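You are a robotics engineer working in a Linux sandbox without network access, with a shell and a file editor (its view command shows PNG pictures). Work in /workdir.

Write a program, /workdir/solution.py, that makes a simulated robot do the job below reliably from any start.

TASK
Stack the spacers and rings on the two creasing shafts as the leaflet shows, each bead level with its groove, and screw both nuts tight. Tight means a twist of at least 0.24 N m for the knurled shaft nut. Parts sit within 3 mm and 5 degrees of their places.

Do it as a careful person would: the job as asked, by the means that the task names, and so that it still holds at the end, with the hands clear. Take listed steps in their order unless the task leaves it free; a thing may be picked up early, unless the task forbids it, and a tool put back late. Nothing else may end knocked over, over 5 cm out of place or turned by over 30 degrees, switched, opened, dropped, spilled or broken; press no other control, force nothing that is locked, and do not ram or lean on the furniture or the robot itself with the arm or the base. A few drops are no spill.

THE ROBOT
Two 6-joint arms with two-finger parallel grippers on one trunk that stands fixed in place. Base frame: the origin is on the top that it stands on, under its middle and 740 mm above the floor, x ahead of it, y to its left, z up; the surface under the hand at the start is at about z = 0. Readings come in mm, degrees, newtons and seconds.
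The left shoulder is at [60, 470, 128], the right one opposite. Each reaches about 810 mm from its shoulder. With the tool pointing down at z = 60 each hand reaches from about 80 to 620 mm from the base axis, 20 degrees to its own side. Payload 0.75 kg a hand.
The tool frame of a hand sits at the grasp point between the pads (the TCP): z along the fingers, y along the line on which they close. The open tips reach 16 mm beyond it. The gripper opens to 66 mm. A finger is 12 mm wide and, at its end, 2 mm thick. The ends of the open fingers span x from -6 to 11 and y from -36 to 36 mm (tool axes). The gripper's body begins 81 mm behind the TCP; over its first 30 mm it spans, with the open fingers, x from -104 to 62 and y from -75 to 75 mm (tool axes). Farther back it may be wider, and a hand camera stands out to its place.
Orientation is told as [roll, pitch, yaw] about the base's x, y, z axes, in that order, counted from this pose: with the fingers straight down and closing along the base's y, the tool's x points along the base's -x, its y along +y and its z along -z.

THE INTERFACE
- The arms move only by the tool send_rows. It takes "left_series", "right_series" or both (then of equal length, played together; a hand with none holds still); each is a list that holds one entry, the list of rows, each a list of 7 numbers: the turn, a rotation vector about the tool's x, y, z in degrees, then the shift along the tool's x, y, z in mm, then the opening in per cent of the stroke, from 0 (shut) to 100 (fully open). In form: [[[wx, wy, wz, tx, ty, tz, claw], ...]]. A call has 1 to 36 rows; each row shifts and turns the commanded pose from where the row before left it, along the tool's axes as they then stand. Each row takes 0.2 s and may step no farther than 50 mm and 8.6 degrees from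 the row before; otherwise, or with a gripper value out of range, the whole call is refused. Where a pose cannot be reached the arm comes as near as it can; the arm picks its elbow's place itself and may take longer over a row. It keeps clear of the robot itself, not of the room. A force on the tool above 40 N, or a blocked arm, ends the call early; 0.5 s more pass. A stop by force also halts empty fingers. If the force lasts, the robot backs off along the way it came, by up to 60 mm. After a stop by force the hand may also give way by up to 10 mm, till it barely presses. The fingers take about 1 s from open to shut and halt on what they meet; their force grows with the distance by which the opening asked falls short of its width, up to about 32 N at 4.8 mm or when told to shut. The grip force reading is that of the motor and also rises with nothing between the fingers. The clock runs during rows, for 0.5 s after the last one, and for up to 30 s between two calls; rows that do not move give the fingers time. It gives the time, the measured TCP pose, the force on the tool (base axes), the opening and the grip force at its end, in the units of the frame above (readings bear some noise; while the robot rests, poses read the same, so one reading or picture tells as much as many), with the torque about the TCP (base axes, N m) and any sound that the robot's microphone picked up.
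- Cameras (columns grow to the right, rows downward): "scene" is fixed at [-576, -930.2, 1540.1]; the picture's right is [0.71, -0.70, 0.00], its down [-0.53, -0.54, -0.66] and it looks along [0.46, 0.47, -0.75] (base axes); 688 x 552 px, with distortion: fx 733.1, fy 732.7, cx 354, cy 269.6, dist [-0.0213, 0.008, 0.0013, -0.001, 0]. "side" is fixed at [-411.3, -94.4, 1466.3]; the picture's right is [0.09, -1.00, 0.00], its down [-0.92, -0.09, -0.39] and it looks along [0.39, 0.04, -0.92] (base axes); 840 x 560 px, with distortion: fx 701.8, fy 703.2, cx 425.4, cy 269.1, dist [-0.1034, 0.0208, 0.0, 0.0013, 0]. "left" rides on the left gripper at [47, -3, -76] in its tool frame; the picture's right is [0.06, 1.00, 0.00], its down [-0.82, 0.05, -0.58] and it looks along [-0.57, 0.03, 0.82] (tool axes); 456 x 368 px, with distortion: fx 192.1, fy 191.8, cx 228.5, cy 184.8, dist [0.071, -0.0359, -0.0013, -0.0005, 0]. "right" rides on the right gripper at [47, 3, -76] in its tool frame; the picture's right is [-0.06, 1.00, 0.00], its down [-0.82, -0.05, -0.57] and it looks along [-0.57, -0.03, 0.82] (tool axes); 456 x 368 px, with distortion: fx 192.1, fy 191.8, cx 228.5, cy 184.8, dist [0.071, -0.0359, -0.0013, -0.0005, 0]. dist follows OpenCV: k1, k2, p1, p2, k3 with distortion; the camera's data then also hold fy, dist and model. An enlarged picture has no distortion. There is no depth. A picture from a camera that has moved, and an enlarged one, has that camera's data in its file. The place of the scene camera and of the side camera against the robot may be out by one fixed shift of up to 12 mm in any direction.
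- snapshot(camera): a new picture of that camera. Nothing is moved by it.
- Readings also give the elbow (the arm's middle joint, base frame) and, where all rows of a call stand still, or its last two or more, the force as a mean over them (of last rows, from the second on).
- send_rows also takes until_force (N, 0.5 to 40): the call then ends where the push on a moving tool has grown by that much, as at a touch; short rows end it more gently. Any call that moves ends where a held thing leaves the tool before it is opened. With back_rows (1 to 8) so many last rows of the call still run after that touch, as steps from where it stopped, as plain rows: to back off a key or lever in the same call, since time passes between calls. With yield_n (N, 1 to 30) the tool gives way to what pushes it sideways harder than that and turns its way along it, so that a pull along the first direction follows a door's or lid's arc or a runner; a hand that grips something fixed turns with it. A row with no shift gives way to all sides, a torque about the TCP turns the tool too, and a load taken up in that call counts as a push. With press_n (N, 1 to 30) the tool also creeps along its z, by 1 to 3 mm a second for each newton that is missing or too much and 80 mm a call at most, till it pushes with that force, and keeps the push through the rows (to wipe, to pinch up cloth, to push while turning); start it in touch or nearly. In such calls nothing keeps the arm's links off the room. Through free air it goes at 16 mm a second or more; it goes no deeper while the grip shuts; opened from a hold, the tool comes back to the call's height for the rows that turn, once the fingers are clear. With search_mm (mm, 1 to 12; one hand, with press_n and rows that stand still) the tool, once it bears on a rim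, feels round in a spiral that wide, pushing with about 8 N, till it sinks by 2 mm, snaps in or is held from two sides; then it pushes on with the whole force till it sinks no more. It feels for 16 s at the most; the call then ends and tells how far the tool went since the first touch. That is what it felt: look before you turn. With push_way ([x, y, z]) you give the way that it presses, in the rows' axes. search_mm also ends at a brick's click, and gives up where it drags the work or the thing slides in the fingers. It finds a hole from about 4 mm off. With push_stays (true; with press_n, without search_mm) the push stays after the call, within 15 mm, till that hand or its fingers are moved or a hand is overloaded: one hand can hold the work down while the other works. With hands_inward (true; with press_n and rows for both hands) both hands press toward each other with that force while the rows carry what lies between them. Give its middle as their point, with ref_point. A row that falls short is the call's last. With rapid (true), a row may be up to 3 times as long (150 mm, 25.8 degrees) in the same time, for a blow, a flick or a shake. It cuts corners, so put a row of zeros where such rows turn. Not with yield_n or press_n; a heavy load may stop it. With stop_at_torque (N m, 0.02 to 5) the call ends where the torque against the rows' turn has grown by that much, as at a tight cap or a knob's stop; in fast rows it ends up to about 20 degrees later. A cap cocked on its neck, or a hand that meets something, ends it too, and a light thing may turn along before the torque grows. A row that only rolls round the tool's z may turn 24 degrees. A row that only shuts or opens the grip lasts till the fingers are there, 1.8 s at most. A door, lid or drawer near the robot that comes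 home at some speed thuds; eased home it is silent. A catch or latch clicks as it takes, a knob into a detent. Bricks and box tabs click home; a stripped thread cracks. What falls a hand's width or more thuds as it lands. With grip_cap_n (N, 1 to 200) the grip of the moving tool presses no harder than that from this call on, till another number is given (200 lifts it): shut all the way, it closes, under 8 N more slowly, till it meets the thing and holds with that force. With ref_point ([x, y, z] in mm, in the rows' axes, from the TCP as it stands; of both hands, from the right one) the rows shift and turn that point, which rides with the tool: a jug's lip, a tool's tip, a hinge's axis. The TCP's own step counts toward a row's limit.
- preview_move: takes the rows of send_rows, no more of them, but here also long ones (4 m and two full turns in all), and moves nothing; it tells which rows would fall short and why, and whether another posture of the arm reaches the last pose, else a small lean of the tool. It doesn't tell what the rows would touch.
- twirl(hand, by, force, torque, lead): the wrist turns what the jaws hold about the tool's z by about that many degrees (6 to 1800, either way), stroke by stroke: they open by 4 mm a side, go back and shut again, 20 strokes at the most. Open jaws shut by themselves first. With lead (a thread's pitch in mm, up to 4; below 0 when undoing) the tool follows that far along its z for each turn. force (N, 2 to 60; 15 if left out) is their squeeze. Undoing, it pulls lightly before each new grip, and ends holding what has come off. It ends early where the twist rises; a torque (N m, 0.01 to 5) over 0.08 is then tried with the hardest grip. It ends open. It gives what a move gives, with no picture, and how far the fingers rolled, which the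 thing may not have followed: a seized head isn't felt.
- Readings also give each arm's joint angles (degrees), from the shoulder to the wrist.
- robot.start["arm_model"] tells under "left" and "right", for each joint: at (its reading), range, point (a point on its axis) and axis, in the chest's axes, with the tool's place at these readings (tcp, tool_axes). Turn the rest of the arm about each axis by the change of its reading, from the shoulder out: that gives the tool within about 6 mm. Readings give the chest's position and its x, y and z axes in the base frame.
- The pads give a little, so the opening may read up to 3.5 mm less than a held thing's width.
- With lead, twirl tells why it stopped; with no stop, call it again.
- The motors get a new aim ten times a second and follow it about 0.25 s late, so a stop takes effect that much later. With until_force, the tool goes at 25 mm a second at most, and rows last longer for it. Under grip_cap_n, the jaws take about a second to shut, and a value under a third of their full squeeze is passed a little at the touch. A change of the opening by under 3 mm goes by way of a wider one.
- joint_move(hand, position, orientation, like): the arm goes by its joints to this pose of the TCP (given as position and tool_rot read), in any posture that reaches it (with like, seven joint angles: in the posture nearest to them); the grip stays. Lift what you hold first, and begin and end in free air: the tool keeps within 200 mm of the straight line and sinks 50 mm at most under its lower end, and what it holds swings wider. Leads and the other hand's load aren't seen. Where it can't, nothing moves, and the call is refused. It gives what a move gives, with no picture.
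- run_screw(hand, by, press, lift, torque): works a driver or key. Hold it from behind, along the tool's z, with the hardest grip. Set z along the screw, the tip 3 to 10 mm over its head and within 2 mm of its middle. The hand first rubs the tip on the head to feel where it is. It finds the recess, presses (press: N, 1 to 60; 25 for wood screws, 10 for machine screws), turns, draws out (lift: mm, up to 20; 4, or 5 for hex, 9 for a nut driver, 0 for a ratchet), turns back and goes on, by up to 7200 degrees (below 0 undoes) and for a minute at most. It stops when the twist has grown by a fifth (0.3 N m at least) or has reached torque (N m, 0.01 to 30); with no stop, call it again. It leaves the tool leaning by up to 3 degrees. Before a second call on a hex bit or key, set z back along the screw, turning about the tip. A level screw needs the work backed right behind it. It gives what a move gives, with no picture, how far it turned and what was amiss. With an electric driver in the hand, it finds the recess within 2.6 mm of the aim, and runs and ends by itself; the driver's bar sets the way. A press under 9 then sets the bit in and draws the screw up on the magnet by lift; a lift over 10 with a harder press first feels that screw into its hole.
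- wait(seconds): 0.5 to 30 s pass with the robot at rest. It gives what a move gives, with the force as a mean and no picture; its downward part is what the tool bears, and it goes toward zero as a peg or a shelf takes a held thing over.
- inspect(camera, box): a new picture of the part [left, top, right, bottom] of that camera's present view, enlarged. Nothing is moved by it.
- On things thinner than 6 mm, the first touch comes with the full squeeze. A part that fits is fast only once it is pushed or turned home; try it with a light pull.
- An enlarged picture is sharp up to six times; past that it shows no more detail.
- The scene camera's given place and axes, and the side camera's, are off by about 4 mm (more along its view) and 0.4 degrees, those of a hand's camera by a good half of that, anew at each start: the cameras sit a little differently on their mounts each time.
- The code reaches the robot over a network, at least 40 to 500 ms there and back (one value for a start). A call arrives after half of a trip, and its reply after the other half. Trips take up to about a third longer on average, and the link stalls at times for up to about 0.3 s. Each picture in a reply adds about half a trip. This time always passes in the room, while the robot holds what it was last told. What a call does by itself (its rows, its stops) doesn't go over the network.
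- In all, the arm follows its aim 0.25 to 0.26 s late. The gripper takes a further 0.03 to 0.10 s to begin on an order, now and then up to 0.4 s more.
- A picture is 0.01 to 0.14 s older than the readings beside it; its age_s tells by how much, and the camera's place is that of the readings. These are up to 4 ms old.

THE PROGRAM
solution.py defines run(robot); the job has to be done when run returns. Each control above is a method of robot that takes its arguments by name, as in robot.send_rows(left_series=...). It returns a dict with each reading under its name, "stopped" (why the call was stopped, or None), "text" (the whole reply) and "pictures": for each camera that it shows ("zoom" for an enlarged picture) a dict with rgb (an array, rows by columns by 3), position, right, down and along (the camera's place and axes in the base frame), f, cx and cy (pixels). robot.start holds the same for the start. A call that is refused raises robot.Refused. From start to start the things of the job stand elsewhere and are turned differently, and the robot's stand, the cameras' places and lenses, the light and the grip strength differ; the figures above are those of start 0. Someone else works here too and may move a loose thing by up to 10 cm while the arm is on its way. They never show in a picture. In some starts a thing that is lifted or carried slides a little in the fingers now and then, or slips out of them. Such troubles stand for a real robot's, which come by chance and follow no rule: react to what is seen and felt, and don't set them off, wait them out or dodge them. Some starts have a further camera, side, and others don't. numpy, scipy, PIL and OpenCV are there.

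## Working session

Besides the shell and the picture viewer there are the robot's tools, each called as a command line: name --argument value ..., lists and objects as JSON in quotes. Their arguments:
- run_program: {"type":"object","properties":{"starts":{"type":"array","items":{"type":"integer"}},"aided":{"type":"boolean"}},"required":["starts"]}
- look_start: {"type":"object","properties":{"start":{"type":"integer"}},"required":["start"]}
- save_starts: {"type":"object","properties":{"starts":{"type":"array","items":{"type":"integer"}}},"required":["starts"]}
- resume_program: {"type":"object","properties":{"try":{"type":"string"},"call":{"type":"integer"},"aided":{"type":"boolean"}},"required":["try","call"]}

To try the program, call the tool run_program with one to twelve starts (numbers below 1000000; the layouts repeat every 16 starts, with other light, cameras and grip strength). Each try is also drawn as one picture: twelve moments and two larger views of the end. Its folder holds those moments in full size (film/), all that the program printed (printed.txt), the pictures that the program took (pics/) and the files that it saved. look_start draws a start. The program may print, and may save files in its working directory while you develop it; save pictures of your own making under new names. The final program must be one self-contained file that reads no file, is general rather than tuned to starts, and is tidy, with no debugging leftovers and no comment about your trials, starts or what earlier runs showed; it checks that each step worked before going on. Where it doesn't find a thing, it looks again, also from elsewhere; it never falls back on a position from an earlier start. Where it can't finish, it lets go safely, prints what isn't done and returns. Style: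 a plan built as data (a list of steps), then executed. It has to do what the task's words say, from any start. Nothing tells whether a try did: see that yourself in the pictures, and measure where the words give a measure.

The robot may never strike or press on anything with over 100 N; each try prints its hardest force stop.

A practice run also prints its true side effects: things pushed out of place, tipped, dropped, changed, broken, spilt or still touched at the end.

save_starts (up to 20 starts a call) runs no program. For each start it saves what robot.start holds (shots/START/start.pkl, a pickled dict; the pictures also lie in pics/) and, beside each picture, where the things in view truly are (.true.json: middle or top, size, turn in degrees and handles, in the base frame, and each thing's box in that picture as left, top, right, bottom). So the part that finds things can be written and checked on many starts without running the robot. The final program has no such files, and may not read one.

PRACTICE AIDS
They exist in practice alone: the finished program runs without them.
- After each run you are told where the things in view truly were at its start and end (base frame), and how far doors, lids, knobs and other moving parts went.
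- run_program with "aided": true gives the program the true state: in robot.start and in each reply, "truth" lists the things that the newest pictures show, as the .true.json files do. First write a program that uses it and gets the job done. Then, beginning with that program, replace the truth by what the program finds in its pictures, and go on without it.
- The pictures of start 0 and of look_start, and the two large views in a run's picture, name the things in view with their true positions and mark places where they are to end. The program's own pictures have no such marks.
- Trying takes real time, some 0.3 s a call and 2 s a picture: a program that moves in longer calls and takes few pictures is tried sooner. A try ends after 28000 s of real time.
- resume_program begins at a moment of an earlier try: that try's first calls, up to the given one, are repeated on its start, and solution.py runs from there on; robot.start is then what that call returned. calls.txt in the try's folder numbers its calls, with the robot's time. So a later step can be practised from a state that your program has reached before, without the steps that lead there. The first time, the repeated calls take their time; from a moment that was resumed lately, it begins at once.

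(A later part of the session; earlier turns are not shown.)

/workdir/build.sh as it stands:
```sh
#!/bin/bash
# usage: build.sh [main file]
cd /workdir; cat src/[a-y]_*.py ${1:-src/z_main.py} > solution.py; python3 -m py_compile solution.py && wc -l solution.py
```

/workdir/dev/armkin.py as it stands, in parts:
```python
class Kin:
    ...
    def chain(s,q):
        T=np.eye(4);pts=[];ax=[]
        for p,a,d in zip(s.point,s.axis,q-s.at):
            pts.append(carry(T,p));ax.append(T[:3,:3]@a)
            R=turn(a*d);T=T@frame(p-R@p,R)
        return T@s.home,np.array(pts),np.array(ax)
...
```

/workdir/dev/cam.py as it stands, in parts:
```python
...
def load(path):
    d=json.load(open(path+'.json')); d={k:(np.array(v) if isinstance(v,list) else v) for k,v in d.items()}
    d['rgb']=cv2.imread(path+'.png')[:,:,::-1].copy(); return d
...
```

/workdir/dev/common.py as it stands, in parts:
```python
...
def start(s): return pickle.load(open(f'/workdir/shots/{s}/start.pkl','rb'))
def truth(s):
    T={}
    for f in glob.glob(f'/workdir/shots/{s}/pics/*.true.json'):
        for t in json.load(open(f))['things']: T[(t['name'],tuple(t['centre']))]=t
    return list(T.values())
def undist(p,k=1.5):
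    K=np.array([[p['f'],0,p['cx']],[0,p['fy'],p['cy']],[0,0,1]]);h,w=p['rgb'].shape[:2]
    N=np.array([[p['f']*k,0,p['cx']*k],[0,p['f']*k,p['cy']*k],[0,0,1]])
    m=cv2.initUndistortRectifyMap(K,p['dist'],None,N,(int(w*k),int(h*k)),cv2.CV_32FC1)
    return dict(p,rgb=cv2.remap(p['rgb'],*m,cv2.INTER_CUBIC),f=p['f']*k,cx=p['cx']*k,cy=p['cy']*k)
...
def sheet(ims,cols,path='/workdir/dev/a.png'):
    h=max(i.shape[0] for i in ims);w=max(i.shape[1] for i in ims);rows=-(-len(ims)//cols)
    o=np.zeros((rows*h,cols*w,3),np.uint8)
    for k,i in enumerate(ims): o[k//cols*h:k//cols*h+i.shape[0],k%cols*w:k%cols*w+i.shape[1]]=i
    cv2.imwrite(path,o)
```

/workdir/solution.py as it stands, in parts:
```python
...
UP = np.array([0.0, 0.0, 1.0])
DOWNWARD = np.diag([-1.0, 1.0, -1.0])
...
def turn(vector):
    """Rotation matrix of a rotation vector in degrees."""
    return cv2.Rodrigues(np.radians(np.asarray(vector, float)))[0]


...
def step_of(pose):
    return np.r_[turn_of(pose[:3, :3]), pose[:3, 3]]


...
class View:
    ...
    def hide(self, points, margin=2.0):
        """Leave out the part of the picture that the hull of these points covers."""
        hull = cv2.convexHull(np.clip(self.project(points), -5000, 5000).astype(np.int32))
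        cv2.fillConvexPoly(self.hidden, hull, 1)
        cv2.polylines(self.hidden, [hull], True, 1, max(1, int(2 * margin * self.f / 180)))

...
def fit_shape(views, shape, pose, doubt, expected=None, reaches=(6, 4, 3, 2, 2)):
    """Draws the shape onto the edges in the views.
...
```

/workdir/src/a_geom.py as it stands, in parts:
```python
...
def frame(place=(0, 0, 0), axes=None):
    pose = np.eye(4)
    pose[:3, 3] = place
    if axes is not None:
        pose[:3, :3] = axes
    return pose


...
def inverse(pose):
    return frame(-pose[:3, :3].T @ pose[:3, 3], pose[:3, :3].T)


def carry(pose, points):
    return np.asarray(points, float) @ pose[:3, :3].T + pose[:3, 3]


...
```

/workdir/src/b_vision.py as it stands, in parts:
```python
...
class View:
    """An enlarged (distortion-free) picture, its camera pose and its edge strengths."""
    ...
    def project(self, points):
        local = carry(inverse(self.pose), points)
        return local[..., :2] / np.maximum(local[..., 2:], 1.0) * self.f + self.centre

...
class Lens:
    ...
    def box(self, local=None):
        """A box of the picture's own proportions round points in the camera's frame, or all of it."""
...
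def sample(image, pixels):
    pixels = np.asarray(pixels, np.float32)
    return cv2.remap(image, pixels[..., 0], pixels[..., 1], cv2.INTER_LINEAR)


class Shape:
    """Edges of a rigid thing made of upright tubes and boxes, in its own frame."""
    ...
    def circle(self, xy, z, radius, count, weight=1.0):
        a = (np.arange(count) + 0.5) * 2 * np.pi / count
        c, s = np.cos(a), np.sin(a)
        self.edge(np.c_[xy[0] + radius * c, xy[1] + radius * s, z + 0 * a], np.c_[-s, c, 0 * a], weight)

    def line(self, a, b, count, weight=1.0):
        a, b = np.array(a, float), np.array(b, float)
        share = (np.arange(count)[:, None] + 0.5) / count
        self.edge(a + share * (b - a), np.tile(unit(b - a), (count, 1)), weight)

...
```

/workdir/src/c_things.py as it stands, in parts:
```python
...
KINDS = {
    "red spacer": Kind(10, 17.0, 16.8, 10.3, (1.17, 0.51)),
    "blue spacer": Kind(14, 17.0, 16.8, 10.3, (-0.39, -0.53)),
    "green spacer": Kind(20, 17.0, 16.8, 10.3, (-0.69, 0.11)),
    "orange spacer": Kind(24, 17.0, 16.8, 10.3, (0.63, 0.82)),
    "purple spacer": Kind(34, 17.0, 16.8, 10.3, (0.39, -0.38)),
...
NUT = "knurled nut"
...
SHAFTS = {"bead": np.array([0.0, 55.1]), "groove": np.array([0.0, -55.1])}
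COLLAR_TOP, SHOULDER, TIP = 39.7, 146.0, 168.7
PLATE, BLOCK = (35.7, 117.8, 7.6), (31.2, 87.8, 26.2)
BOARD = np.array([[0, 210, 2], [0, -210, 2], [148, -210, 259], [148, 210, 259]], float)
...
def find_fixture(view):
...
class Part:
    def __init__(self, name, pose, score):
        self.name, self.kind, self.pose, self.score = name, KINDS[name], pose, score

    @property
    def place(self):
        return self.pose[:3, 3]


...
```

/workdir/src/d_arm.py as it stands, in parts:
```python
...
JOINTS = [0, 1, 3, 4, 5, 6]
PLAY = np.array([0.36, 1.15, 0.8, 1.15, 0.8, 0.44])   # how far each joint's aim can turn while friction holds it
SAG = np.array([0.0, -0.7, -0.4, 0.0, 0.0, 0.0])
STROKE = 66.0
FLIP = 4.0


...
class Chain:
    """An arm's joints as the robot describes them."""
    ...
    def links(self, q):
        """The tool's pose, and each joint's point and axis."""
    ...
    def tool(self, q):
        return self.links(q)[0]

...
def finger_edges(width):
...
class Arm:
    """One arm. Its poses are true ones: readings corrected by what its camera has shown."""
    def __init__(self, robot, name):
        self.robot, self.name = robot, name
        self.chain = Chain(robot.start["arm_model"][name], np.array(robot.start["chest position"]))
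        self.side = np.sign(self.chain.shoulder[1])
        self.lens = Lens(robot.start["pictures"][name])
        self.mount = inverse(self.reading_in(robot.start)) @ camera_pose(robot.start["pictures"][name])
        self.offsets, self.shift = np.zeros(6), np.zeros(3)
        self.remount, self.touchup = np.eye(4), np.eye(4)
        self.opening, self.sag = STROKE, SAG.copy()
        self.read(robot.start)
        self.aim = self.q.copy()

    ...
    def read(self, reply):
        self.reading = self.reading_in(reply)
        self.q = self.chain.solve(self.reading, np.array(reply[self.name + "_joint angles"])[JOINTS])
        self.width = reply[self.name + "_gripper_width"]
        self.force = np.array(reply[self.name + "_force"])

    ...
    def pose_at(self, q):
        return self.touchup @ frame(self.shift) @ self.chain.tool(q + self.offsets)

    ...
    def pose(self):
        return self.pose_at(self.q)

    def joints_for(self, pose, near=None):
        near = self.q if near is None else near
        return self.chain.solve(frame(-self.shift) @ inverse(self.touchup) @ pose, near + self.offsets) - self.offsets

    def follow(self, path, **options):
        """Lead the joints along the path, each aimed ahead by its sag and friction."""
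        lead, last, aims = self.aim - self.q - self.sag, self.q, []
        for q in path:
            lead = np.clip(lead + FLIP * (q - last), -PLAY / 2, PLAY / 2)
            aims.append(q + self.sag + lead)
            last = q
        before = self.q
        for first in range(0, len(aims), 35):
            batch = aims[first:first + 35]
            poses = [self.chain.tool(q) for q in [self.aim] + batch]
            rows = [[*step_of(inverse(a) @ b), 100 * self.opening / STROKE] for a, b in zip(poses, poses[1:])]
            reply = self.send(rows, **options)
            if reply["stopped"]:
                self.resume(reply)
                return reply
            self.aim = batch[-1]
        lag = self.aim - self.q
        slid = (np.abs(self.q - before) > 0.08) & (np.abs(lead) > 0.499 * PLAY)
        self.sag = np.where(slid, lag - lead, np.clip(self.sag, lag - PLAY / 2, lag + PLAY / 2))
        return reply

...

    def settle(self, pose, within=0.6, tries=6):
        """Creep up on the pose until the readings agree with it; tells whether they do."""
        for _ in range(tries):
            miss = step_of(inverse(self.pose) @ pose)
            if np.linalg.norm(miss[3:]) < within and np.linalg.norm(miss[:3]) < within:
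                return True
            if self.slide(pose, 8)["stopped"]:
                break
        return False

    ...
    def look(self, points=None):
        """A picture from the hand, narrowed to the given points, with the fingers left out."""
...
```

run_program --starts '[3]'

```text
start 3: the program ran to its end; ended at 394 s after 366 calls; force stops 0; side effects: none; picture: runs/008_start3/film.png
truly, at the start (base frame, mm): blue spacer middle [93.0, -106.0, 7.0], turned 107.0 degrees; brass bead ring middle [282.0, 118.0, 7.0], turned -143.0 degrees; silver spacer middle [235.0, 250.0, 21.0], turned -55.0 degrees; brass bead ring middle [75.0, 84.0, 7.0], turned -38.0 degrees; orange spacer middle [282.0, 21.0, 12.0], turned -41.0 degrees; red spacer middle [305.0, 256.0, 5.0], turned -87.0 degrees; black groove ring middle [365.0, -297.0, 11.0], turned 145.0 degrees; purple spacer middle [157.0, -150.0, 17.0], turned -140.0 degrees; black groove ring middle [273.0, -181.0, 11.0], turned 120.0 degrees; green spacer middle [238.0, -252.0, 10.0], turned -160.0 degrees; knurled shaft nut middle [100.0, 227.0, 8.0], turned 33.0 degrees; knurled shaft nut middle [33.0, -167.0, 8.0], turned -53.0 degrees; rubber feed roller middle [252.0, -635.0, 24.0], turned 180.0 degrees; roller rest middle [215.0, -635.0, 14.0], turned -90.0 degrees; brass glue roller middle [180.0, -641.0, 25.0], turned 180.0 degrees; glue trough middle [70.0, -645.0, 14.0], turned -90.0 degrees
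truly, at the end (base frame, mm): blue spacer middle [93.0, -106.0, 7.0], turned 107.0 degrees; brass bead ring middle [282.0, 118.0, 7.0], turned -143.0 degrees; silver spacer middle [235.0, 250.0, 21.0], turned -55.0 degrees; brass bead ring middle [75.0, 84.0, 7.0], turned -38.0 degrees; orange spacer middle [282.0, 21.0, 12.0], turned -41.0 degrees; red spacer middle [305.0, 256.0, 5.0], turned -87.0 degrees; black groove ring middle [365.0, -297.0, 11.0], turned 145.0 degrees; purple spacer middle [157.0, -150.0, 17.0], turned -140.0 degrees; black groove ring middle [273.0, -181.0, 11.0], turned 120.0 degrees; green spacer middle [238.0, -252.0, 10.0], turned -160.0 degrees; knurled shaft nut middle [100.0, 227.0, 8.0], turned 33.0 degrees; knurled shaft nut middle [33.0, -167.0, 8.0], turned -53.0 degrees; rubber feed roller middle [252.0, -635.0, 24.0], turned 180.0 degrees; roller rest middle [215.0, -635.0, 14.0], turned -90.0 degrees; brass glue roller middle [180.0, -641.0, 25.0], turned 180.0 degrees; glue trough middle [70.0, -645.0, 14.0], turned -90.0 degrees
left 0.01 1 [2.7 0.9 1.1 1.2] [3.1 2.6 2.  1.2] [0.6 0.5 0.5 0.3]
left 0.5 2 [1.3 1.3 1.4 1. ] [3.7 1.1 0.7 0.8] [0.7 0.3 0.3 0.3]
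left 0.5 6 [2.1 1.  1.3 1.2] [1.8 0.8 0.7 0.8] [0.4 0.2 0.3 0.3]
left 0.9 2 [1.5 1.  0.9 1.2] [0.8 0.3 0.4 0.5] [0.2 0.3 0.2 0.4]
left 0.9 6 [1.9 1.2 1.  0.6] [1.4 0.6 0.8 0.8] [0.5 0.2 0.3 0.3]
right 0.01 1 [2.8 1.3 1.1 1.3] [4.7 1.7 0.9 1.4] [0.6 0.3 0.2 0.2]
right 0.5 2 [1.9 1.4 1.1 1. ] [2.7 0.9 1.3 1.8] [0.5 0.3 0.3 0.3]
right 0.5 6 [2.  0.8 1.  1.3] [2.6 0.4 0.5 0.7] [0.4 0.2 0.3 0.2]
right 0.9 2 [1.5 1.  1.  1.1] [1.4 0.6 1.2 1.2] [0.3 0.3 0.3 0.3]
right 0.9 6 [2.  0.7 1.  1. ] [1.6 0.8 1.2 1.1] [0.3 0.3 0.3 0.2]
```

View /workdir/dev/a.png

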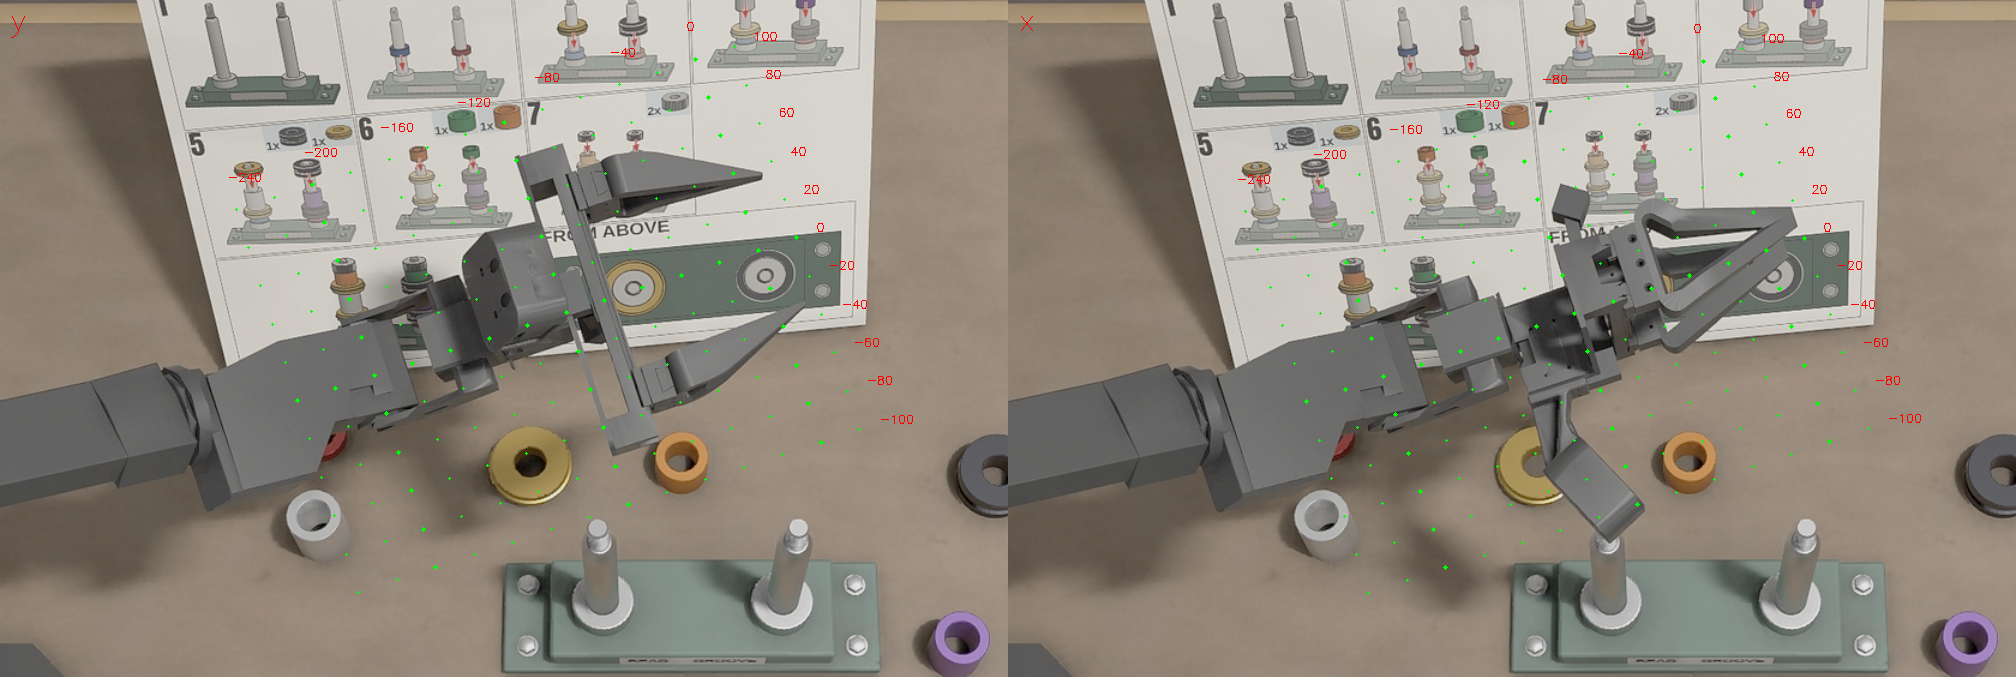

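```bash
cd /workdir/dev; cat > sil.py <<'E'
from common import *
log,sil,st=pickle.load(open('../runs/006_start3/log.pkl','rb'))
ch=Chain(st['arm_model']['left'],np.array(st['chest position']))
v=View(undist(st['pictures']['side'],1.3));f=find_fixture(v);C=frame((180,15,0))@inverse(f.pose)
ims=[];k=3
for q,T,pic in sil:
    v=View(pic);v.pose=C@v.pose;P=ch.tool(q+[-1.2,-.3,-.1,3.8,.9,7.0])
    e=carry(inverse(P),v.place);ax=0 if abs(e[1])>abs(e[0]) else 1;print(e)
    z,a=np.meshgrid(np.arange(-270,30,1/k),np.arange(-130,90,1/k),indexing='ij');X=np.zeros(z.shape+(3,));X[...,ax]=a;X[...,2]=z
    im=sample(v.rgb[:,:,::-1].copy(),v.project(carry(P,X)));im=(255*(im/255.)**.55).astype(np.uint8);o=im.copy()
    for a in range(-120,81,20): cv2.line(o,((a+130)*k,0),((a+130)*k,999),(0,255,0) if a else (0,0,255),1);cv2.putText(im,str(a),((a+130)*k,895),0,.45,(0,0,255))
    for z in range(-260,21,20): cv2.line(o,(0,(z+270)*k),(999,(z+270)*k),(0,255,0) if z else (0,0,255),1);cv2.putText(im,str(z),(0,(z+270)*k),0,.45,(0,0,255))
    ims.append(cv2.addWeighted(im,.7,o,.3,0))
sheet(ims,3)
ims=[]
for c,box in(('scene',(100,110,320,400)),('side',(290,220,510,400))):
    p=st['pictures'][c];v=View(undist(p,3));f=find_fixture(View(undist(p,1.3)));v.pose=frame((180,15,0))@inverse(f.pose)@v.pose
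    im=v.rgb[:,:,::-1].copy()
    for z in range(0,801,50):
        for P in ([0,0,z],): cv2.circle(im,tuple(v.project(np.array(P,float)).astype(int)),3,(0,0,255),-1)
    for z,r in((0,45),(40,45),(300,20)):
        s=Shape();s.circle((0,0),z,r,40)
        for x in v.project(s.points): cv2.circle(im,tuple(x.astype(int)),1,(0,255,0),-1)
    ims.append(im[box[1]*3:box[3]*3,box[0]*3:box[2]*3])
sheet(ims,2,'b.png')
E
python3 sil.py
```

```text
[-922.96 -174.77 -104.26]
[-180.03  924.21 -110.48]
[ 934.32  146.8  -125.36]
```

View /workdir/dev/a.png

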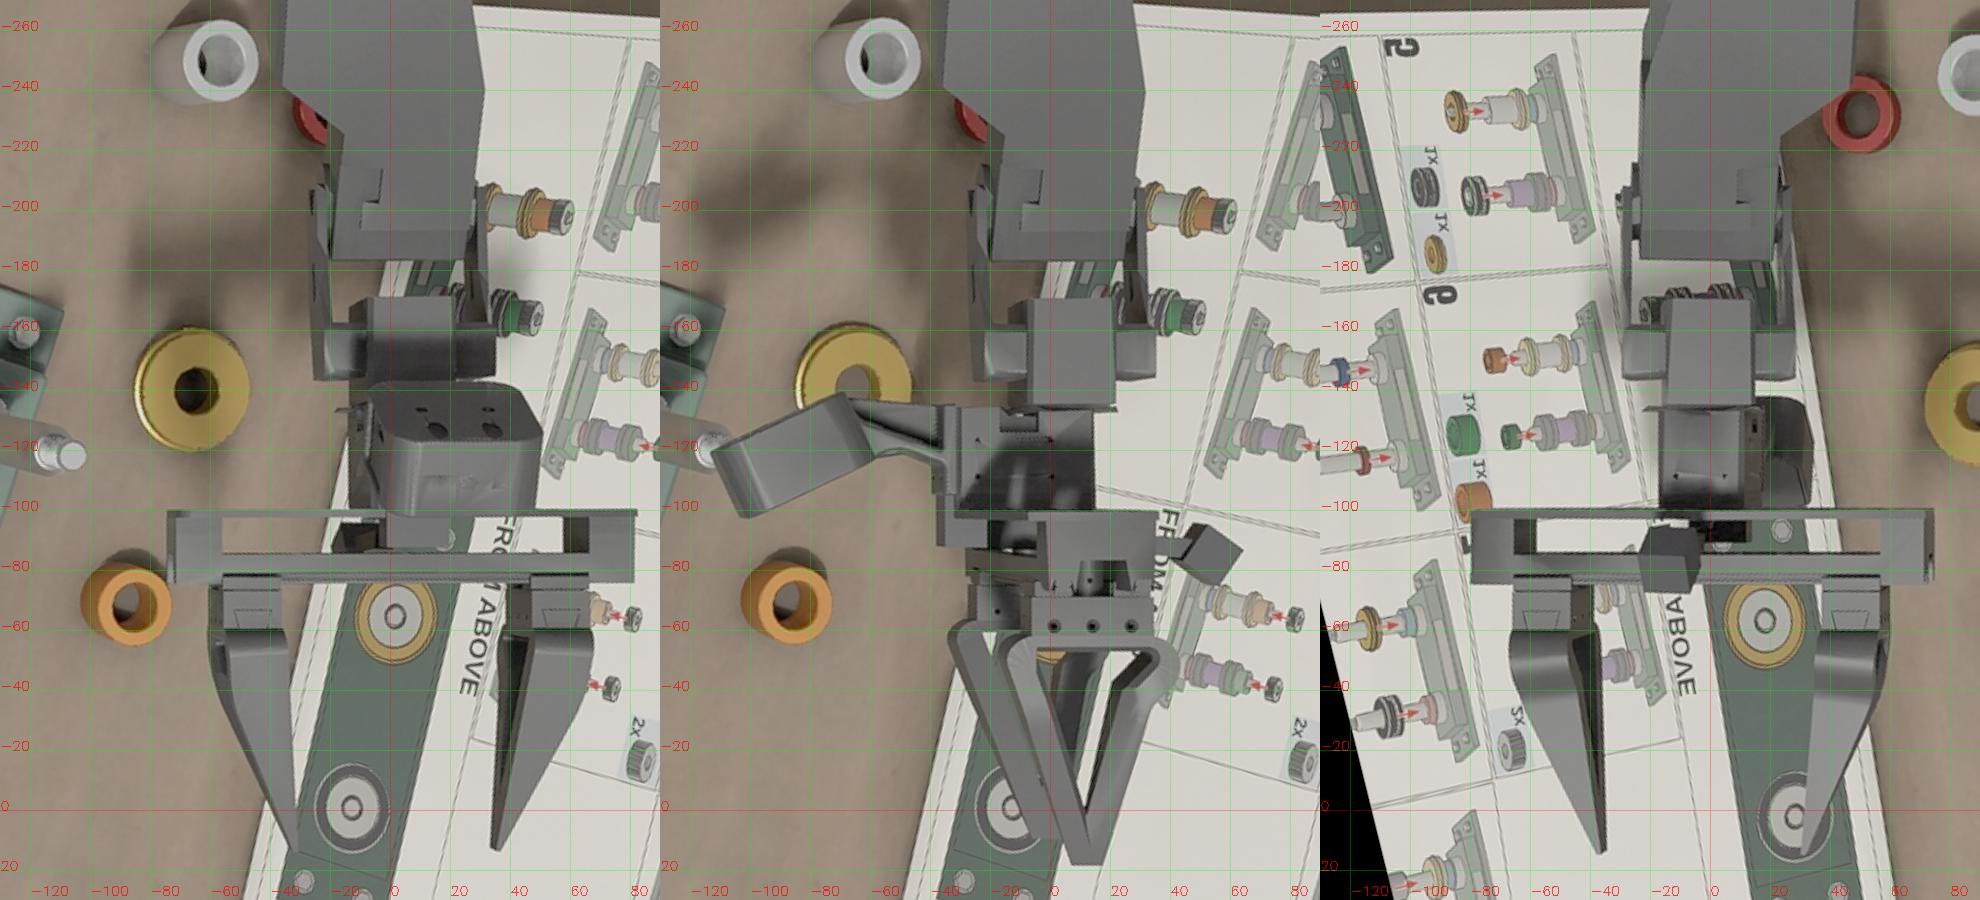

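View /workdir/dev/b.png

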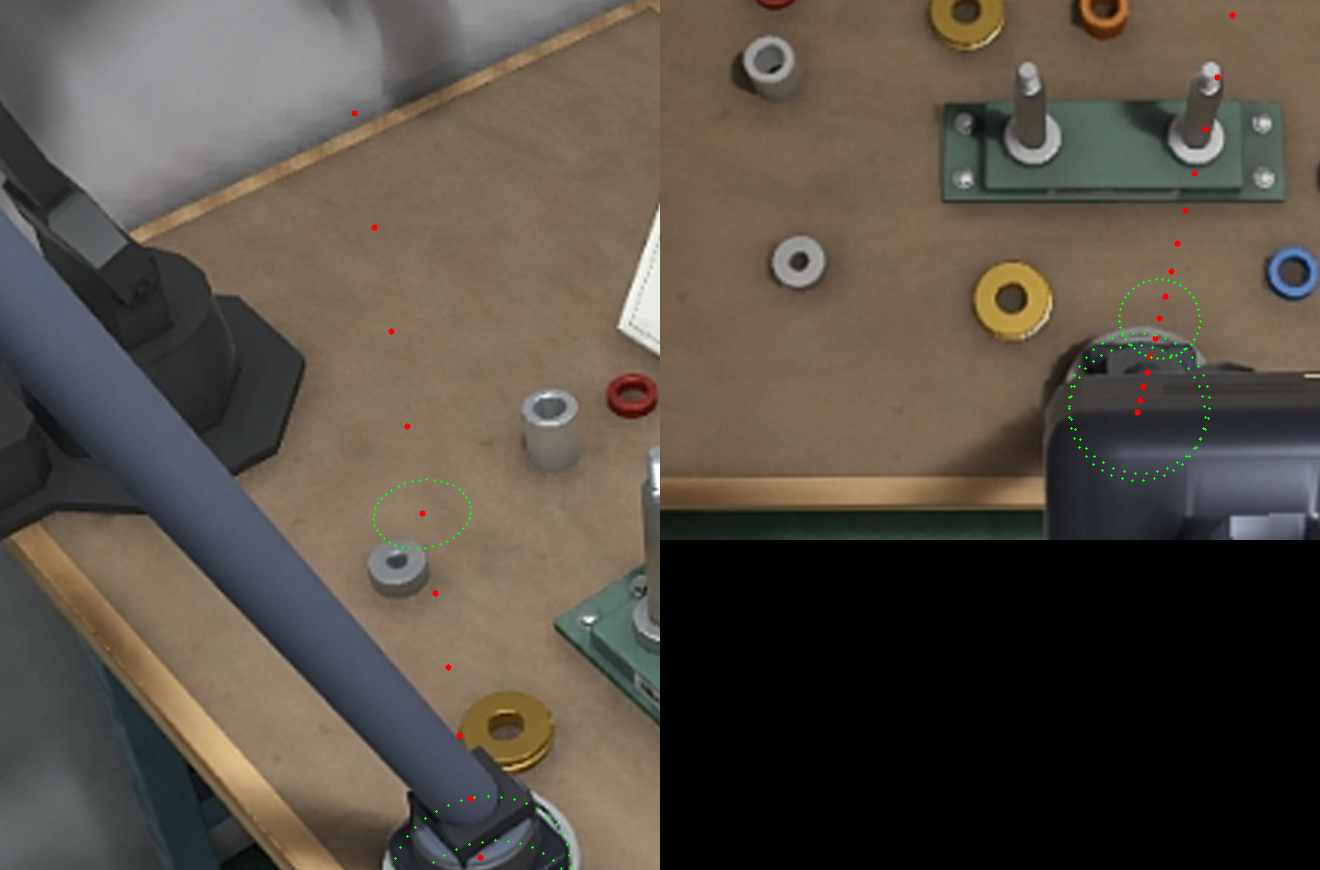

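```bash
cd /workdir/dev; cat > mast.py <<'E'
from common import *
ims=[]
for s,c in((3,'scene'),(1,'scene'),(6,'scene'),(0,'side'),(5,'side'),(9,'scene')):
    p=start(s)['pictures'][c];v=View(undist(p,2));f=find_fixture(View(undist(p,1.3)));F=frame((130,-35,0)) if s%16 in(0,13,14) else frame((180,15,0));v.pose=F@inverse(f.pose)@v.pose
    print(v.place)
    z,a=np.meshgrid(np.arange(800,-40,-1.),np.arange(-400,150,1.),indexing='ij');X=np.stack([a,0*a,z],-1)
    im=sample(v.rgb[:,:,::-1].copy(),v.project(X));im=(255*(im/255.)**.6).astype(np.uint8);o=im.copy()
    for a in range(-400,151,50): cv2.line(o,(a+400,0),(a+400,999),(0,255,0) if a else (0,0,255),1);cv2.putText(im,str(a),(a+400,835),0,.45,(0,0,255))
    for z in range(0,801,50): cv2.line(o,(0,800-z),(999,800-z),(0,255,0) if z else (0,0,255),1);cv2.putText(im,str(z),(0,800-z),0,.45,(0,0,255))
    if c=='scene': ims.append(cv2.addWeighted(im,.7,o,.3,0))
sheet(ims[:3],3)
E
python3 mast.py
```

```text
[-283.98 -528.42  901.78]
[-391.34 -718.36 1249.46]
[-283.2  -543.47  917.05]
[-407.3   -78.46 1465.86]
[-316.4    74.39 1458.06]
[ -483.61 -1151.46  1305.59]
```

View /workdir/dev/a.png

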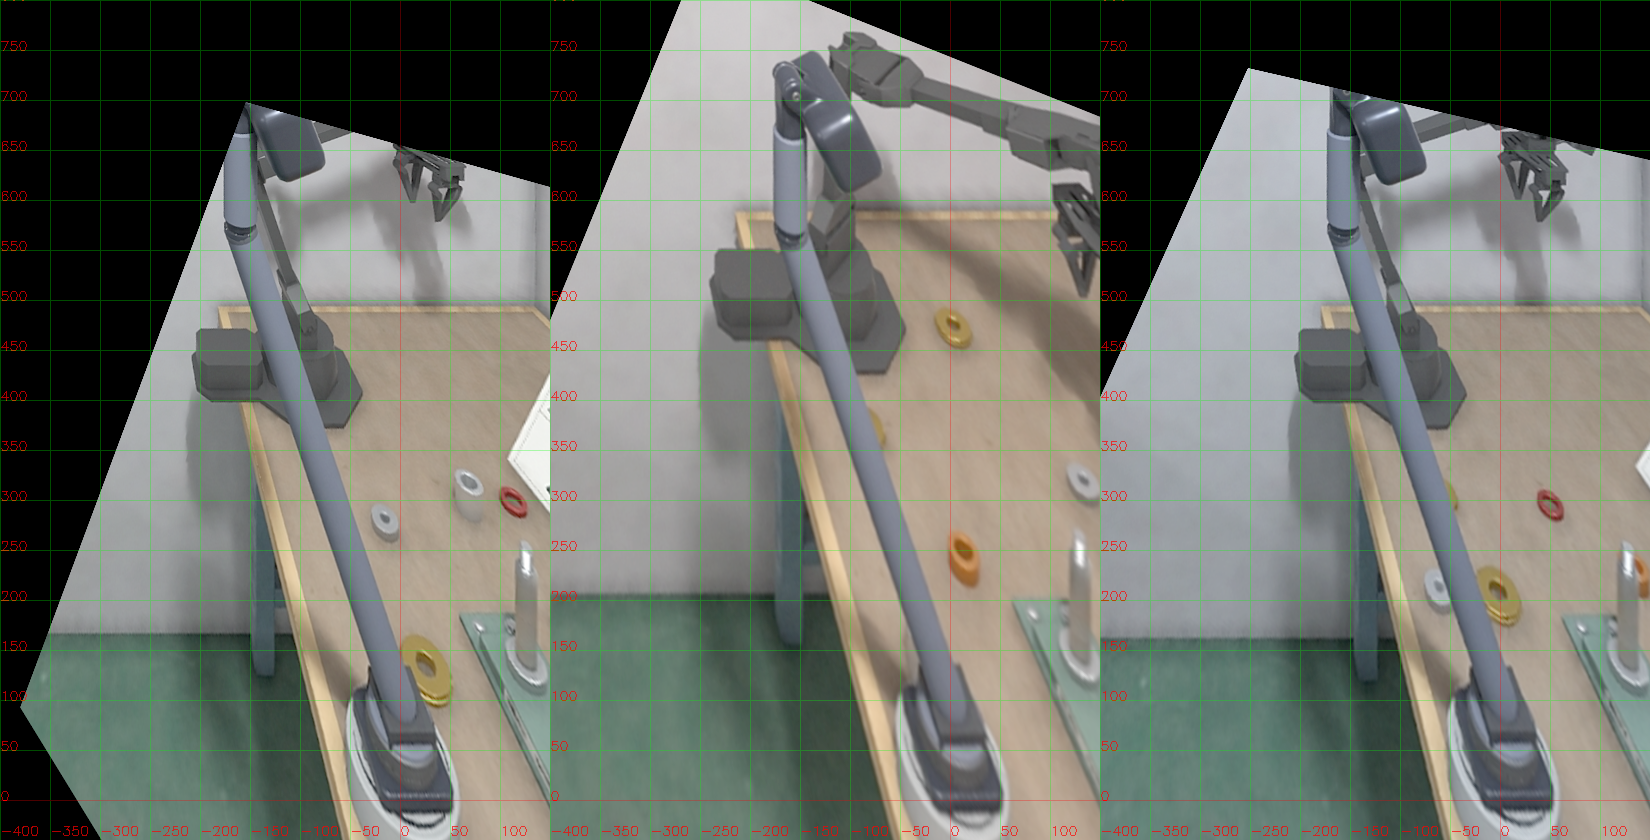

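```bash
cd /workdir
python3 - <<'E'
p='/workdir/src/d_arm.py';s=open(p).read()
s=s.replace("PLAY = np.array([0.36, 1.15, 0.8, 1.15, 0.8, 0.44])","PLAY = np.array([0.27, 1.1, 0.36, 0.27, 0.3, 0.14])").replace("\nFLIP = 4.0","").replace("FLIP *","3 *")
s=s.replace("within=0.6, tries=6","within=0.9, tries=6")
s=s.replace('''    def follow(self, path''','''    def posture_for(self, pose):
        """The joint angles, elbow up, that reach the pose well within their ranges, or None."""
        out = pose[:3, 3] - WRIST * pose[:3, 2] - self.chain.shoulder
        heading = np.degrees(np.arctan2(out[1], out[0]))
        roll = (np.degrees(np.arctan2(-pose[0, 1], pose[1, 1])) - heading + 180) % 360 - 180
        q = self.joints_for(pose, np.array([-heading, 0, 100, 0, 75, roll]))
        reached = np.abs(step_of(inverse(self.pose_at(q)) @ pose)).max() < 0.1
        inside = np.all((q > self.chain.range[:, 0] + 6) & (q < self.chain.range[:, 1] - 6))
        return q if reached and inside and q[2] > 28 and q[4] > 18 else None

    def heading_to(self, place):
        out = place - self.chain.shoulder
        return np.degrees(np.arctan2(out[1], out[0]))

    def learn(self, sighting):
        """Fit the joints' offsets and the base's shift to all sightings of the fixture so far."""
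        self.sightings.append(sighting)

        def misses(errors):
            return np.concatenate([errors / LIKELY_ERRORS] + [
                weight @ step_of(fixture @ frame(errors[6:]) @ self.chain.tool(q + errors[:6]) @ seen)
                for q, fixture, seen, weight in self.sightings])

        errors = optimize.least_squares(misses, np.r_[self.offsets, self.shift], loss="soft_l1", f_scale=2,
                                        diff_step=None, x_scale=LIKELY_ERRORS, xtol=1e-3, ftol=1e-3).x
        self.offsets, self.shift, self.touchup = errors[:6], errors[6:], np.eye(4)

    def find_mount(self):
        """Find from the open fingers how the camera truly sits on the hand; tells whether it worked."""
        view = self.look()
        view.hidden[:] = 0
        fit = fit_shape([view], finger_edges(self.width), self.pose, (0.25, 0.25, 0.25, 2, 2, 2), None,
                        (12, 8, 5, 3, 2, 2))
        if fit.score > 0.6:
            self.remount = inverse(fit.pose) @ self.pose @ self.remount
        return fit.score > 0.6

    def follow(self, path''').replace("diff_step=None, ","")
s=s.replace("STROKE = 66.0\n","LIKELY_ERRORS = np.array([2, 1.5, 1.5, 4, 4, 6, 9, 9, 3])\nSTROKE, WRIST = 66.0, 200.0\n")
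s=s.replace("self.opening, self.sag = STROKE, SAG.copy()","self.opening, self.sag, self.sightings = STROKE, SAG.copy(), []")
open(p,'w').write(s)
E
cat > src/e_room.py <<'E'
# ---------------------------------------------------------------- what stands where, and how to reach it

def box_points(*spans):
    sides = [np.linspace(low, high, int((high - low) / 13) + 2) for low, high in spans]
    points = np.stack(np.meshgrid(*sides), -1).reshape(-1, 3)
    return points[np.any((points == points.min(0)) | (points == points.max(0)), 1)]


HAND_BODY = np.vstack([box_points((-18, 25), (-76, 76), (-100, -78)),      # rail
                       box_points((38, 63), (-11, 11), (-97, -74)),        # camera
                       box_points((-42, 18), (-21, 21), (-136, -90)),      # motor
                       box_points((-112, -42), (-23, 23), (-138, -97)),    # bracket
                       box_points((-31, 31), (-31, 31), (-232, -140))])    # wrist
FINGER_TIP = np.array([3.7, 0.0, 15.25])
MAST = np.array([[0.0, 0.0, 100.0], [-160.0, 0.0, 565.0]])
CRUISE = TIP + 24   # nothing of the hand or its load is lower than this on the way across


def finger_points(width):
    points = []
    for z in (15.5, 8, 0, -10, -20, -32, -44, -56, -68):
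        back, front, thick = (np.interp(-z, (-15.5, 45, 56), span)
                              for span in ((-2, -21, -24), (9.5, 29, 31), (3, 27, 27)))
        points += [(x, k * (width / 2 + y), z) for x in np.linspace(back, front, 2 + int((front - back) / 13))
                   for y in (0, thick) for k in (1, -1)]
    return np.array(points)


def grip_on(name, lean):
    """The hand's pose, in the frame of a part's foot, when it holds the part with this forward lean."""
    height = KINDS[name].height
    tips = max(3.0, height - 20.0)
    depth = (height - tips) / 2
    level = tips + depth * np.cos(np.radians(lean)) + 5 * abs(np.sin(np.radians(lean)))
    return frame(level * UP, turn([0, -lean, 0]) @ DOWNWARD) @ frame(depth * UP - FINGER_TIP)


def opening_for(name):
    return min(STROKE, 2 * KINDS[name].radius + 16)


def spot(place, heading=0.0):
    return frame(place, turn([0, 0, heading]))


def raised(pose, by):
    return frame(by * UP) @ pose


def outside(excess):
    """Signed distance from a solid, given by how far a point exceeds it along each of its axes."""
    return np.linalg.norm(np.maximum(excess, 0), axis=-1) + np.minimum(excess.max(-1), 0)


class Room:
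    """The fixture, the leaflet, the robot's own standing parts and the loose parts, as last seen."""

    def __init__(self, arms):
        self.arms = arms
        self.fixture, self.leaflet = None, None
        self.stacks = {shaft: [] for shaft in SHAFTS}
        self.parts = []

    def on_shaft(self, shaft, level):
        return carry(self.fixture, (*SHAFTS[shaft], level))

    def stack_top(self, shaft):
        return COLLAR_TOP + sum(KINDS[name].height for name in self.stacks[shaft])

    def robot_posts(self):
        """Upright cylinders (x, y, radius, top) that stand for the mast's foot and the arms' bases."""
        x, y, _ = np.mean([arm.shift for arm in self.arms], 0)
        posts = [(x, y, 49, 48), (x, y, 33, 105)]
        for arm in self.arms:
            x, y, _ = arm.chain.shoulder + arm.shift
            posts += [(x, y, 104, 12), (x, y, 76, 82), (x, y, 58, 160), (x - 145, y, 75, 75)]
        return posts

    def gaps(self, points, without=None, through=None):
        """Each point's distance from all that stands on the bench, but for one part and one shaft's stack."""
        posts = self.robot_posts()
        posts += [(*part.place[:2], part.reach, part.top) for part in self.parts if part is not without]
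        for shaft in SHAFTS:
            x, y, _ = self.on_shaft(shaft, 0)
            posts += [(x, y, 6, TIP), (x, y, 10, SHOULDER), (x, y, 19, COLLAR_TOP)]
            if shaft != through:
                posts.append((x, y, 26.5 if len(self.stacks[shaft]) > 1 else 19, self.stack_top(shaft)))
        posts = np.array(posts, np.float32)
        each = points[..., None, :].astype(np.float32)
        wide = np.hypot(each[..., 0] - posts[:, 0], each[..., 1] - posts[:, 1]) - posts[:, 2]
        high = each[..., 2] - posts[:, 3]
        gaps = [(np.hypot(np.maximum(wide, 0), np.maximum(high, 0)) + np.minimum(np.maximum(wide, high), 0)).min(-1)]
        local = np.abs(carry(inverse(self.fixture), points))
        gaps += [outside(local - PLATE), outside(local - BLOCK)]
        pole = MAST[1] - MAST[0]
        off = points - MAST[0] - (*posts[0, :2], 0)
        gaps.append(np.linalg.norm(off - np.clip(off @ pole / (pole @ pole), 0, 1)[..., None] * pole, axis=-1) - 18)
        if self.leaflet is not None:
            x, y, z = np.moveaxis(carry(inverse(self.leaflet), points), -1, 0)
            gaps.append(outside(np.stack([0.5 * z - 0.866 * x, np.abs(y) - 210, 0.5 * x + 0.866 * z - 300], -1)) - 6)
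        return np.min(gaps, 0)

    def hand_gaps(self, poses, width, **but):
        """The hand's least distance from anything, for each of the poses."""
        points = np.vstack([HAND_BODY, finger_points(width)])
        placed = np.array([carry(pose, points) for pose in poses])
        return np.minimum(self.gaps(placed, **but).min(1), placed[:, :len(HAND_BODY), 2].min(1))

    def path_gap(self, arm, path, width, **but):
        """The least distance of hand and forearm from anything, along a path of joint angles."""
        forearm = []
        for q in path:
            points = arm.chain.links(q + arm.offsets)[1] + arm.shift
            forearm += list(np.linspace(points[4], points[2], 9))
        return min(self.hand_gaps([arm.pose_at(q) for q in path], width, **but).min(),
                   self.gaps(np.array(forearm)).min() - 38)

    def conceal(self, view, load=None):
        """Leave out of a view the things that are known to be no loose parts."""
        for x, y, radius, top in self.robot_posts():
            view.hide(drum((x, y, 0), radius - 3, top), 0)
        if self.leaflet is not None:
            view.hide(carry(self.leaflet, BOARD), 0)
        for shaft in SHAFTS:
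            view.hide(drum(self.on_shaft(shaft, 25), 22, self.stack_top(shaft) - 25), 0)
            view.hide(drum(self.on_shaft(shaft, 25), 9, TIP - 25), 0)


def drum(foot, radius, height):
    a = np.arange(16) * np.pi / 8
    ring = np.c_[np.cos(a), np.sin(a), 0 * a] * radius + foot
    return np.vstack([ring, ring + height * UP])


LEANS = (0, 12, -12, 24, -24, 34)
YAWS = np.arange(-150, 151, 15)


def approaches(room, arm, name, lean, place, lift, easy_yaw, **but):
    """Ways (cost, heading) for the hand to come down with this lean on a part at the place, cheapest first."""
    headings = arm.heading_to(place) + YAWS
    poses = np.array([spot(place, heading) @ grip_on(name, lean) for heading in headings])
    wrists = poses[:, :3, 3] - WRIST * poses[:, :3, 2] - arm.chain.shoulder
    stretch = np.maximum(np.linalg.norm(wrists, axis=1), np.linalg.norm(wrists + lift * UP, axis=1))
    within = np.flatnonzero(stretch < 584)
    if not len(within):
        return []
    gaps = room.hand_gaps(poses[within], opening_for(name), **but)
    costs = (np.maximum(20 - gaps, 0) ** 2 / 40 + np.maximum(stretch[within] - 540, 0) ** 2 / 400
             + (YAWS[within] / easy_yaw) ** 2)
    return sorted((cost, heading) for cost, gap, heading in zip(costs, gaps, headings[within]) if gap > 2.5)


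def descent_is_free(room, arm, name, pose, lift, **but):
    path = [arm.posture_for(raised(pose, height)) for height in np.linspace(0, lift, 4)]
    return all(q is not None for q in path) and room.path_gap(arm, path, opening_for(name), **but) > 2.5


def best_approach(room, arm, name, lean, place, easy_yaw, **but):
    """The cheapest (cost, heading) that the arm can truly follow down from cruising height, or None."""
    lift = CRUISE - place[2]
    for cost, heading in approaches(room, arm, name, lean, place, lift, easy_yaw, **but)[:8]:
        if descent_is_free(room, arm, name, spot(place, heading) @ grip_on(name, lean), lift, **but):
            return cost, heading
    return None


class Transfer:
    """Which arm takes a part, with what lean, and the hand's headings at the bench and at the goal."""

    def __init__(self, cost, arm, lean, pick_heading, put_heading):
        self.cost, self.arm, self.lean = cost, arm, lean
        self.pick_heading, self.put_heading = pick_heading, put_heading


def plan_transfer(room, part, goal, arms, leans=LEANS, through=None):
    best = None
    for lean in leans:
        for arm in arms:
            cost = (lean / 20) ** 2
            if best is not None and cost >= best.cost:
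                continue
            put = best_approach(room, arm, part.name, lean, goal, 40, without=part, through=through)
            pick = put and best_approach(room, arm, part.name, lean, part.place * (1, 1, 0), 110, without=part)
            if pick and (best is None or cost + pick[0] + put[0] < best.cost):
                best = Transfer(cost + pick[0] + put[0], arm, lean, pick[1], put[1])
    return best


E
python3 - <<'E'
p='/workdir/src/c_things.py';s=open(p).read()
s=s.replace('''        self.name, self.kind, self.pose, self.score = name, KINDS[name], pose, score
''','''        self.name, self.kind, self.pose, self.score = name, KINDS[name], pose, score
        self.reach, self.top = self.kind.radius, self.kind.height
''')
open(p,'w').write(s)
E
cd dev; cat > tplan.py <<'E'
from common import *
fx=pickle.load(open('fx.pkl','rb'))
class Fake:
    def __init__(s,k): s.start=start(k)
ORDER=[("blue spacer","bead"),("red spacer","groove"),("brass bead ring","bead"),("black groove ring","groove"),("silver spacer","bead"),("purple spacer","groove"),("brass bead ring","bead"),("black groove ring","groove"),("orange spacer","bead"),("green spacer","groove"),(NUT,"bead"),(NUT,"groove")]
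for s in range(16):
    rb=Fake(s);arms=[Arm(rb,h) for h in('left','right')];room=Room(arms)
    room.fixture=frame((130,-35,0)) if s%16 in(0,13,14) else frame((180,15,0))
    room.leaflet=room.fixture@inverse(fx[s,'scene'][0])@fx[s,'scene'][2]
    room.parts=[Part(t['name'].replace('shaft ',''),frame((*t['centre'][:2],0)),1) for t in truth(s) if t['name'].replace('shaft ','') in KINDS]
    out=[];t0=time.time()
    for name,shaft in ORDER:
        goal=room.on_shaft(shaft,max(room.stack_top(shaft),110));own=arms[0] if shaft=='bead' else arms[1]
        o=[(plan_transfer(room,p,goal,[own] if name==NUT else arms,(0,) if name==NUT else LEANS,shaft),p) for p in room.parts if p.name==name]
        ok=[x for x in o if x[0]]
        if not ok: out.append(name[:3]+':NONE');p=o[0][1]
        else:
            t,p=min(ok,key=lambda x:x[0].cost)
            g=room.hand_gaps([spot(p.place,t.pick_heading)@grip_on(name,t.lean)],opening_for(name),without=p)[0]
            out.append(f"{name[:3]}:{t.arm.name[0]}{t.lean}/{t.pick_heading-t.arm.heading_to(p.place):.0f}/{t.put_heading-t.arm.heading_to(goal):.0f}"+(f" g{g:.0f}" if g<12 else ''))
        room.parts.remove(p);room.stacks[shaft].append(name)
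    print(s,round(time.time()-t0,1),' '.join(out))
E
python3 tplan.py
```

```text
0 16.5 blu:r0/0/0 red:r0/-15/0 bra:l0/0/0 bla:r-24/-90/-15 sil:l0/-30/0 pur:r0/0/0 bra:l12/-45/0 bla:NONE ora:l0/0/0 gre:r0/0/0 knu:l0/0/0 knu:NONE
1 6.5 blu:l0/0/0 red:r12/0/0 bra:l0/0/0 bla:r0/0/0 sil:l12/30/0 pur:r0/0/0 bra:l0/0/0 bla:r0/0/0 ora:l0/-15/0 gre:r0/0/0 g12 knu:l0/-15/0 knu:NONE
2 11.0 blu:r24/-15/0 red:l12/30/0 bra:l0/0/0 bla:r0/0/0 sil:l0/0/0 pur:r12/0/0 bra:l0/0/0 bla:NONE ora:l0/0/0 gre:r0/-45/0 knu:l0/30/0 knu:NONE
3 5.8 blu:l24/15/0 red:l24/45/0 bra:l0/0/0 bla:r0/0/0 sil:l0/0/0 pur:r0/-30/0 bra:l12/15/0 bla:r0/0/0 ora:l12/0/0 gre:r0/0/0 knu:l0/0/0 knu:NONE
4 8.2 blu:r24/-15/0 red:l12/15/0 bra:l0/0/0 bla:r34/30/0 sil:l0/30/0 pur:r12/-30/0 bra:l12/-45/0 bla:l12/0/0 g8 ora:l34/-30/0 g6 gre:r0/0/0 knu:l0/0/0 knu:r0/0/0
5 7.7 blu:r24/0/0 red:l12/60/0 bra:l0/0/0 bla:r0/0/0 sil:r24/15/0 pur:NONE bra:l12/15/0 bla:r0/-45/0 ora:l0/0/0 gre:r0/0/0 knu:l0/0/0 knu:r0/0/0
6 8.3 blu:r-24/-15/-135 red:l12/0/0 bra:l0/0/0 bla:r0/0/0 sil:l24/0/0 pur:r12/-30/0 bra:l0/-45/0 bla:r0/0/0 ora:l0/0/0 gre:NONE knu:l0/-15/0 knu:NONE
7 10.9 blu:r24/-15/0 red:l12/0/0 bra:l0/0/0 bla:r0/-60/0 sil:l24/0/0 pur:r0/0/0 bra:l0/-60/0 bla:r-12/-15/15 ora:l0/15/0 gre:r-24/-90/-60 knu:l0/0/0 knu:r0/0/0
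8 10.7 blu:r24/-15/0 red:l12/30/0 bra:l0/0/0 bla:r0/0/0 sil:l0/-90/0 pur:r24/0/0 bra:l0/0/0 bla:NONE ora:l0/0/0 gre:r0/-45/0 knu:l0/-45/0 knu:r0/0/0
9 9.5 blu:l34/-15/0 g7 red:l12/-60/0 bra:l0/0/0 bla:r0/0/0 sil:l0/0/0 pur:r0/0/0 bra:l24/-75/0 g6 bla:r0/-30/0 ora:l0/-15/0 gre:NONE knu:l0/30/0 knu:r0/0/0
10 14.9 blu:r24/-15/0 red:l12/-15/0 bra:l0/0/0 bla:r0/-15/0 sil:l0/0/0 pur:r0/-15/0 bra:l24/-75/0 bla:r-24/-120/-60 ora:l0/0/0 gre:r0/0/0 knu:l0/0/0 knu:r0/0/0
11 6.3 blu:r24/-15/0 red:l12/0/0 bra:l0/0/0 bla:r0/30/0 sil:l0/0/0 pur:r0/0/0 bra:l0/0/0 bla:r0/-75/0 ora:l0/-60/0 gre:r0/-60/0 knu:l0/0/0 knu:NONE
12 8.1 blu:r24/-15/0 red:r0/-120/0 g9 bra:l0/0/0 bla:r0/0/0 sil:l24/-75/0 pur:r34/30/0 bra:l0/-30/0 bla:r0/-30/0 ora:l0/-30/0 gre:r0/-30/0 knu:l0/-105/0 knu:NONE
13 10.2 blu:NONE red:l24/0/0 bra:l0/0/0 bla:r0/-15/0 sil:l0/0/0 pur:r0/0/0 bra:l0/30/0 bla:r0/0/0 ora:l0/0/0 gre:r0/0/0 knu:l0/150/0 knu:NONE
14 12.6 blu:l24/-45/0 red:l24/-15/0 bra:l0/0/0 bla:r0/0/0 sil:l0/-30/0 pur:r-12/-60/0 bra:l0/-45/0 bla:NONE ora:l0/0/0 gre:r0/0/0 knu:l0/0/0 knu:NONE
15 6.1 blu:r24/0/0 red:l12/0/0 bra:l0/0/0 bla:r0/0/0 sil:l0/0/0 pur:r0/0/0 bra:l0/0/0 bla:l24/-90/0 g5 ora:l0/0/0 gre:r0/0/0 knu:l0/0/0 knu:r0/-15/0 g10
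```

```bash
cd /workdir/dev; python3 - <<'E'
from common import *
print(start(0)['arm_model']['right'])
E
```

```text
{'at': [0.85, -17.85, 0.0, 96.78, 0.1, 101.86, 0.72], 'range': [[-175.0, 175.0], [-104.0, 70.0], [0.0, 0.0], [2.0, 178.0], [-175.0, 175.0], [-105.0, 126.0], [-175.0, 175.0]], 'point': [[60.0, -470.0, -48.0], [60.0, -470.0, 0.0], [60.0, -470.0, 0.0], [24.7, -470.5, 303.8], [221.0, -467.6, 342.2], [319.1, -466.2, 361.4], [317.7, -466.0, 256.7]], 'axis': [[0.0, 0.0, 1.0], [-0.0149, 0.9999, 0.0], [0.0, 0.0, 0.0], [-0.0149, 0.9999, 0.0], [0.9813, 0.0146, 0.1919], [-0.0152, 0.9999, 0.0017], [-0.0139, 0.0015, -0.9999]], 'slides': [False, False, False, False, False, False, False], 'tcp': [316.4, -465.9, 161.7], 'tool_axes': [[-0.9999, -0.0018, 0.0131], [-0.0018, 1.0, 0.0015], [-0.0131, 0.0015, -0.9999]]}
```

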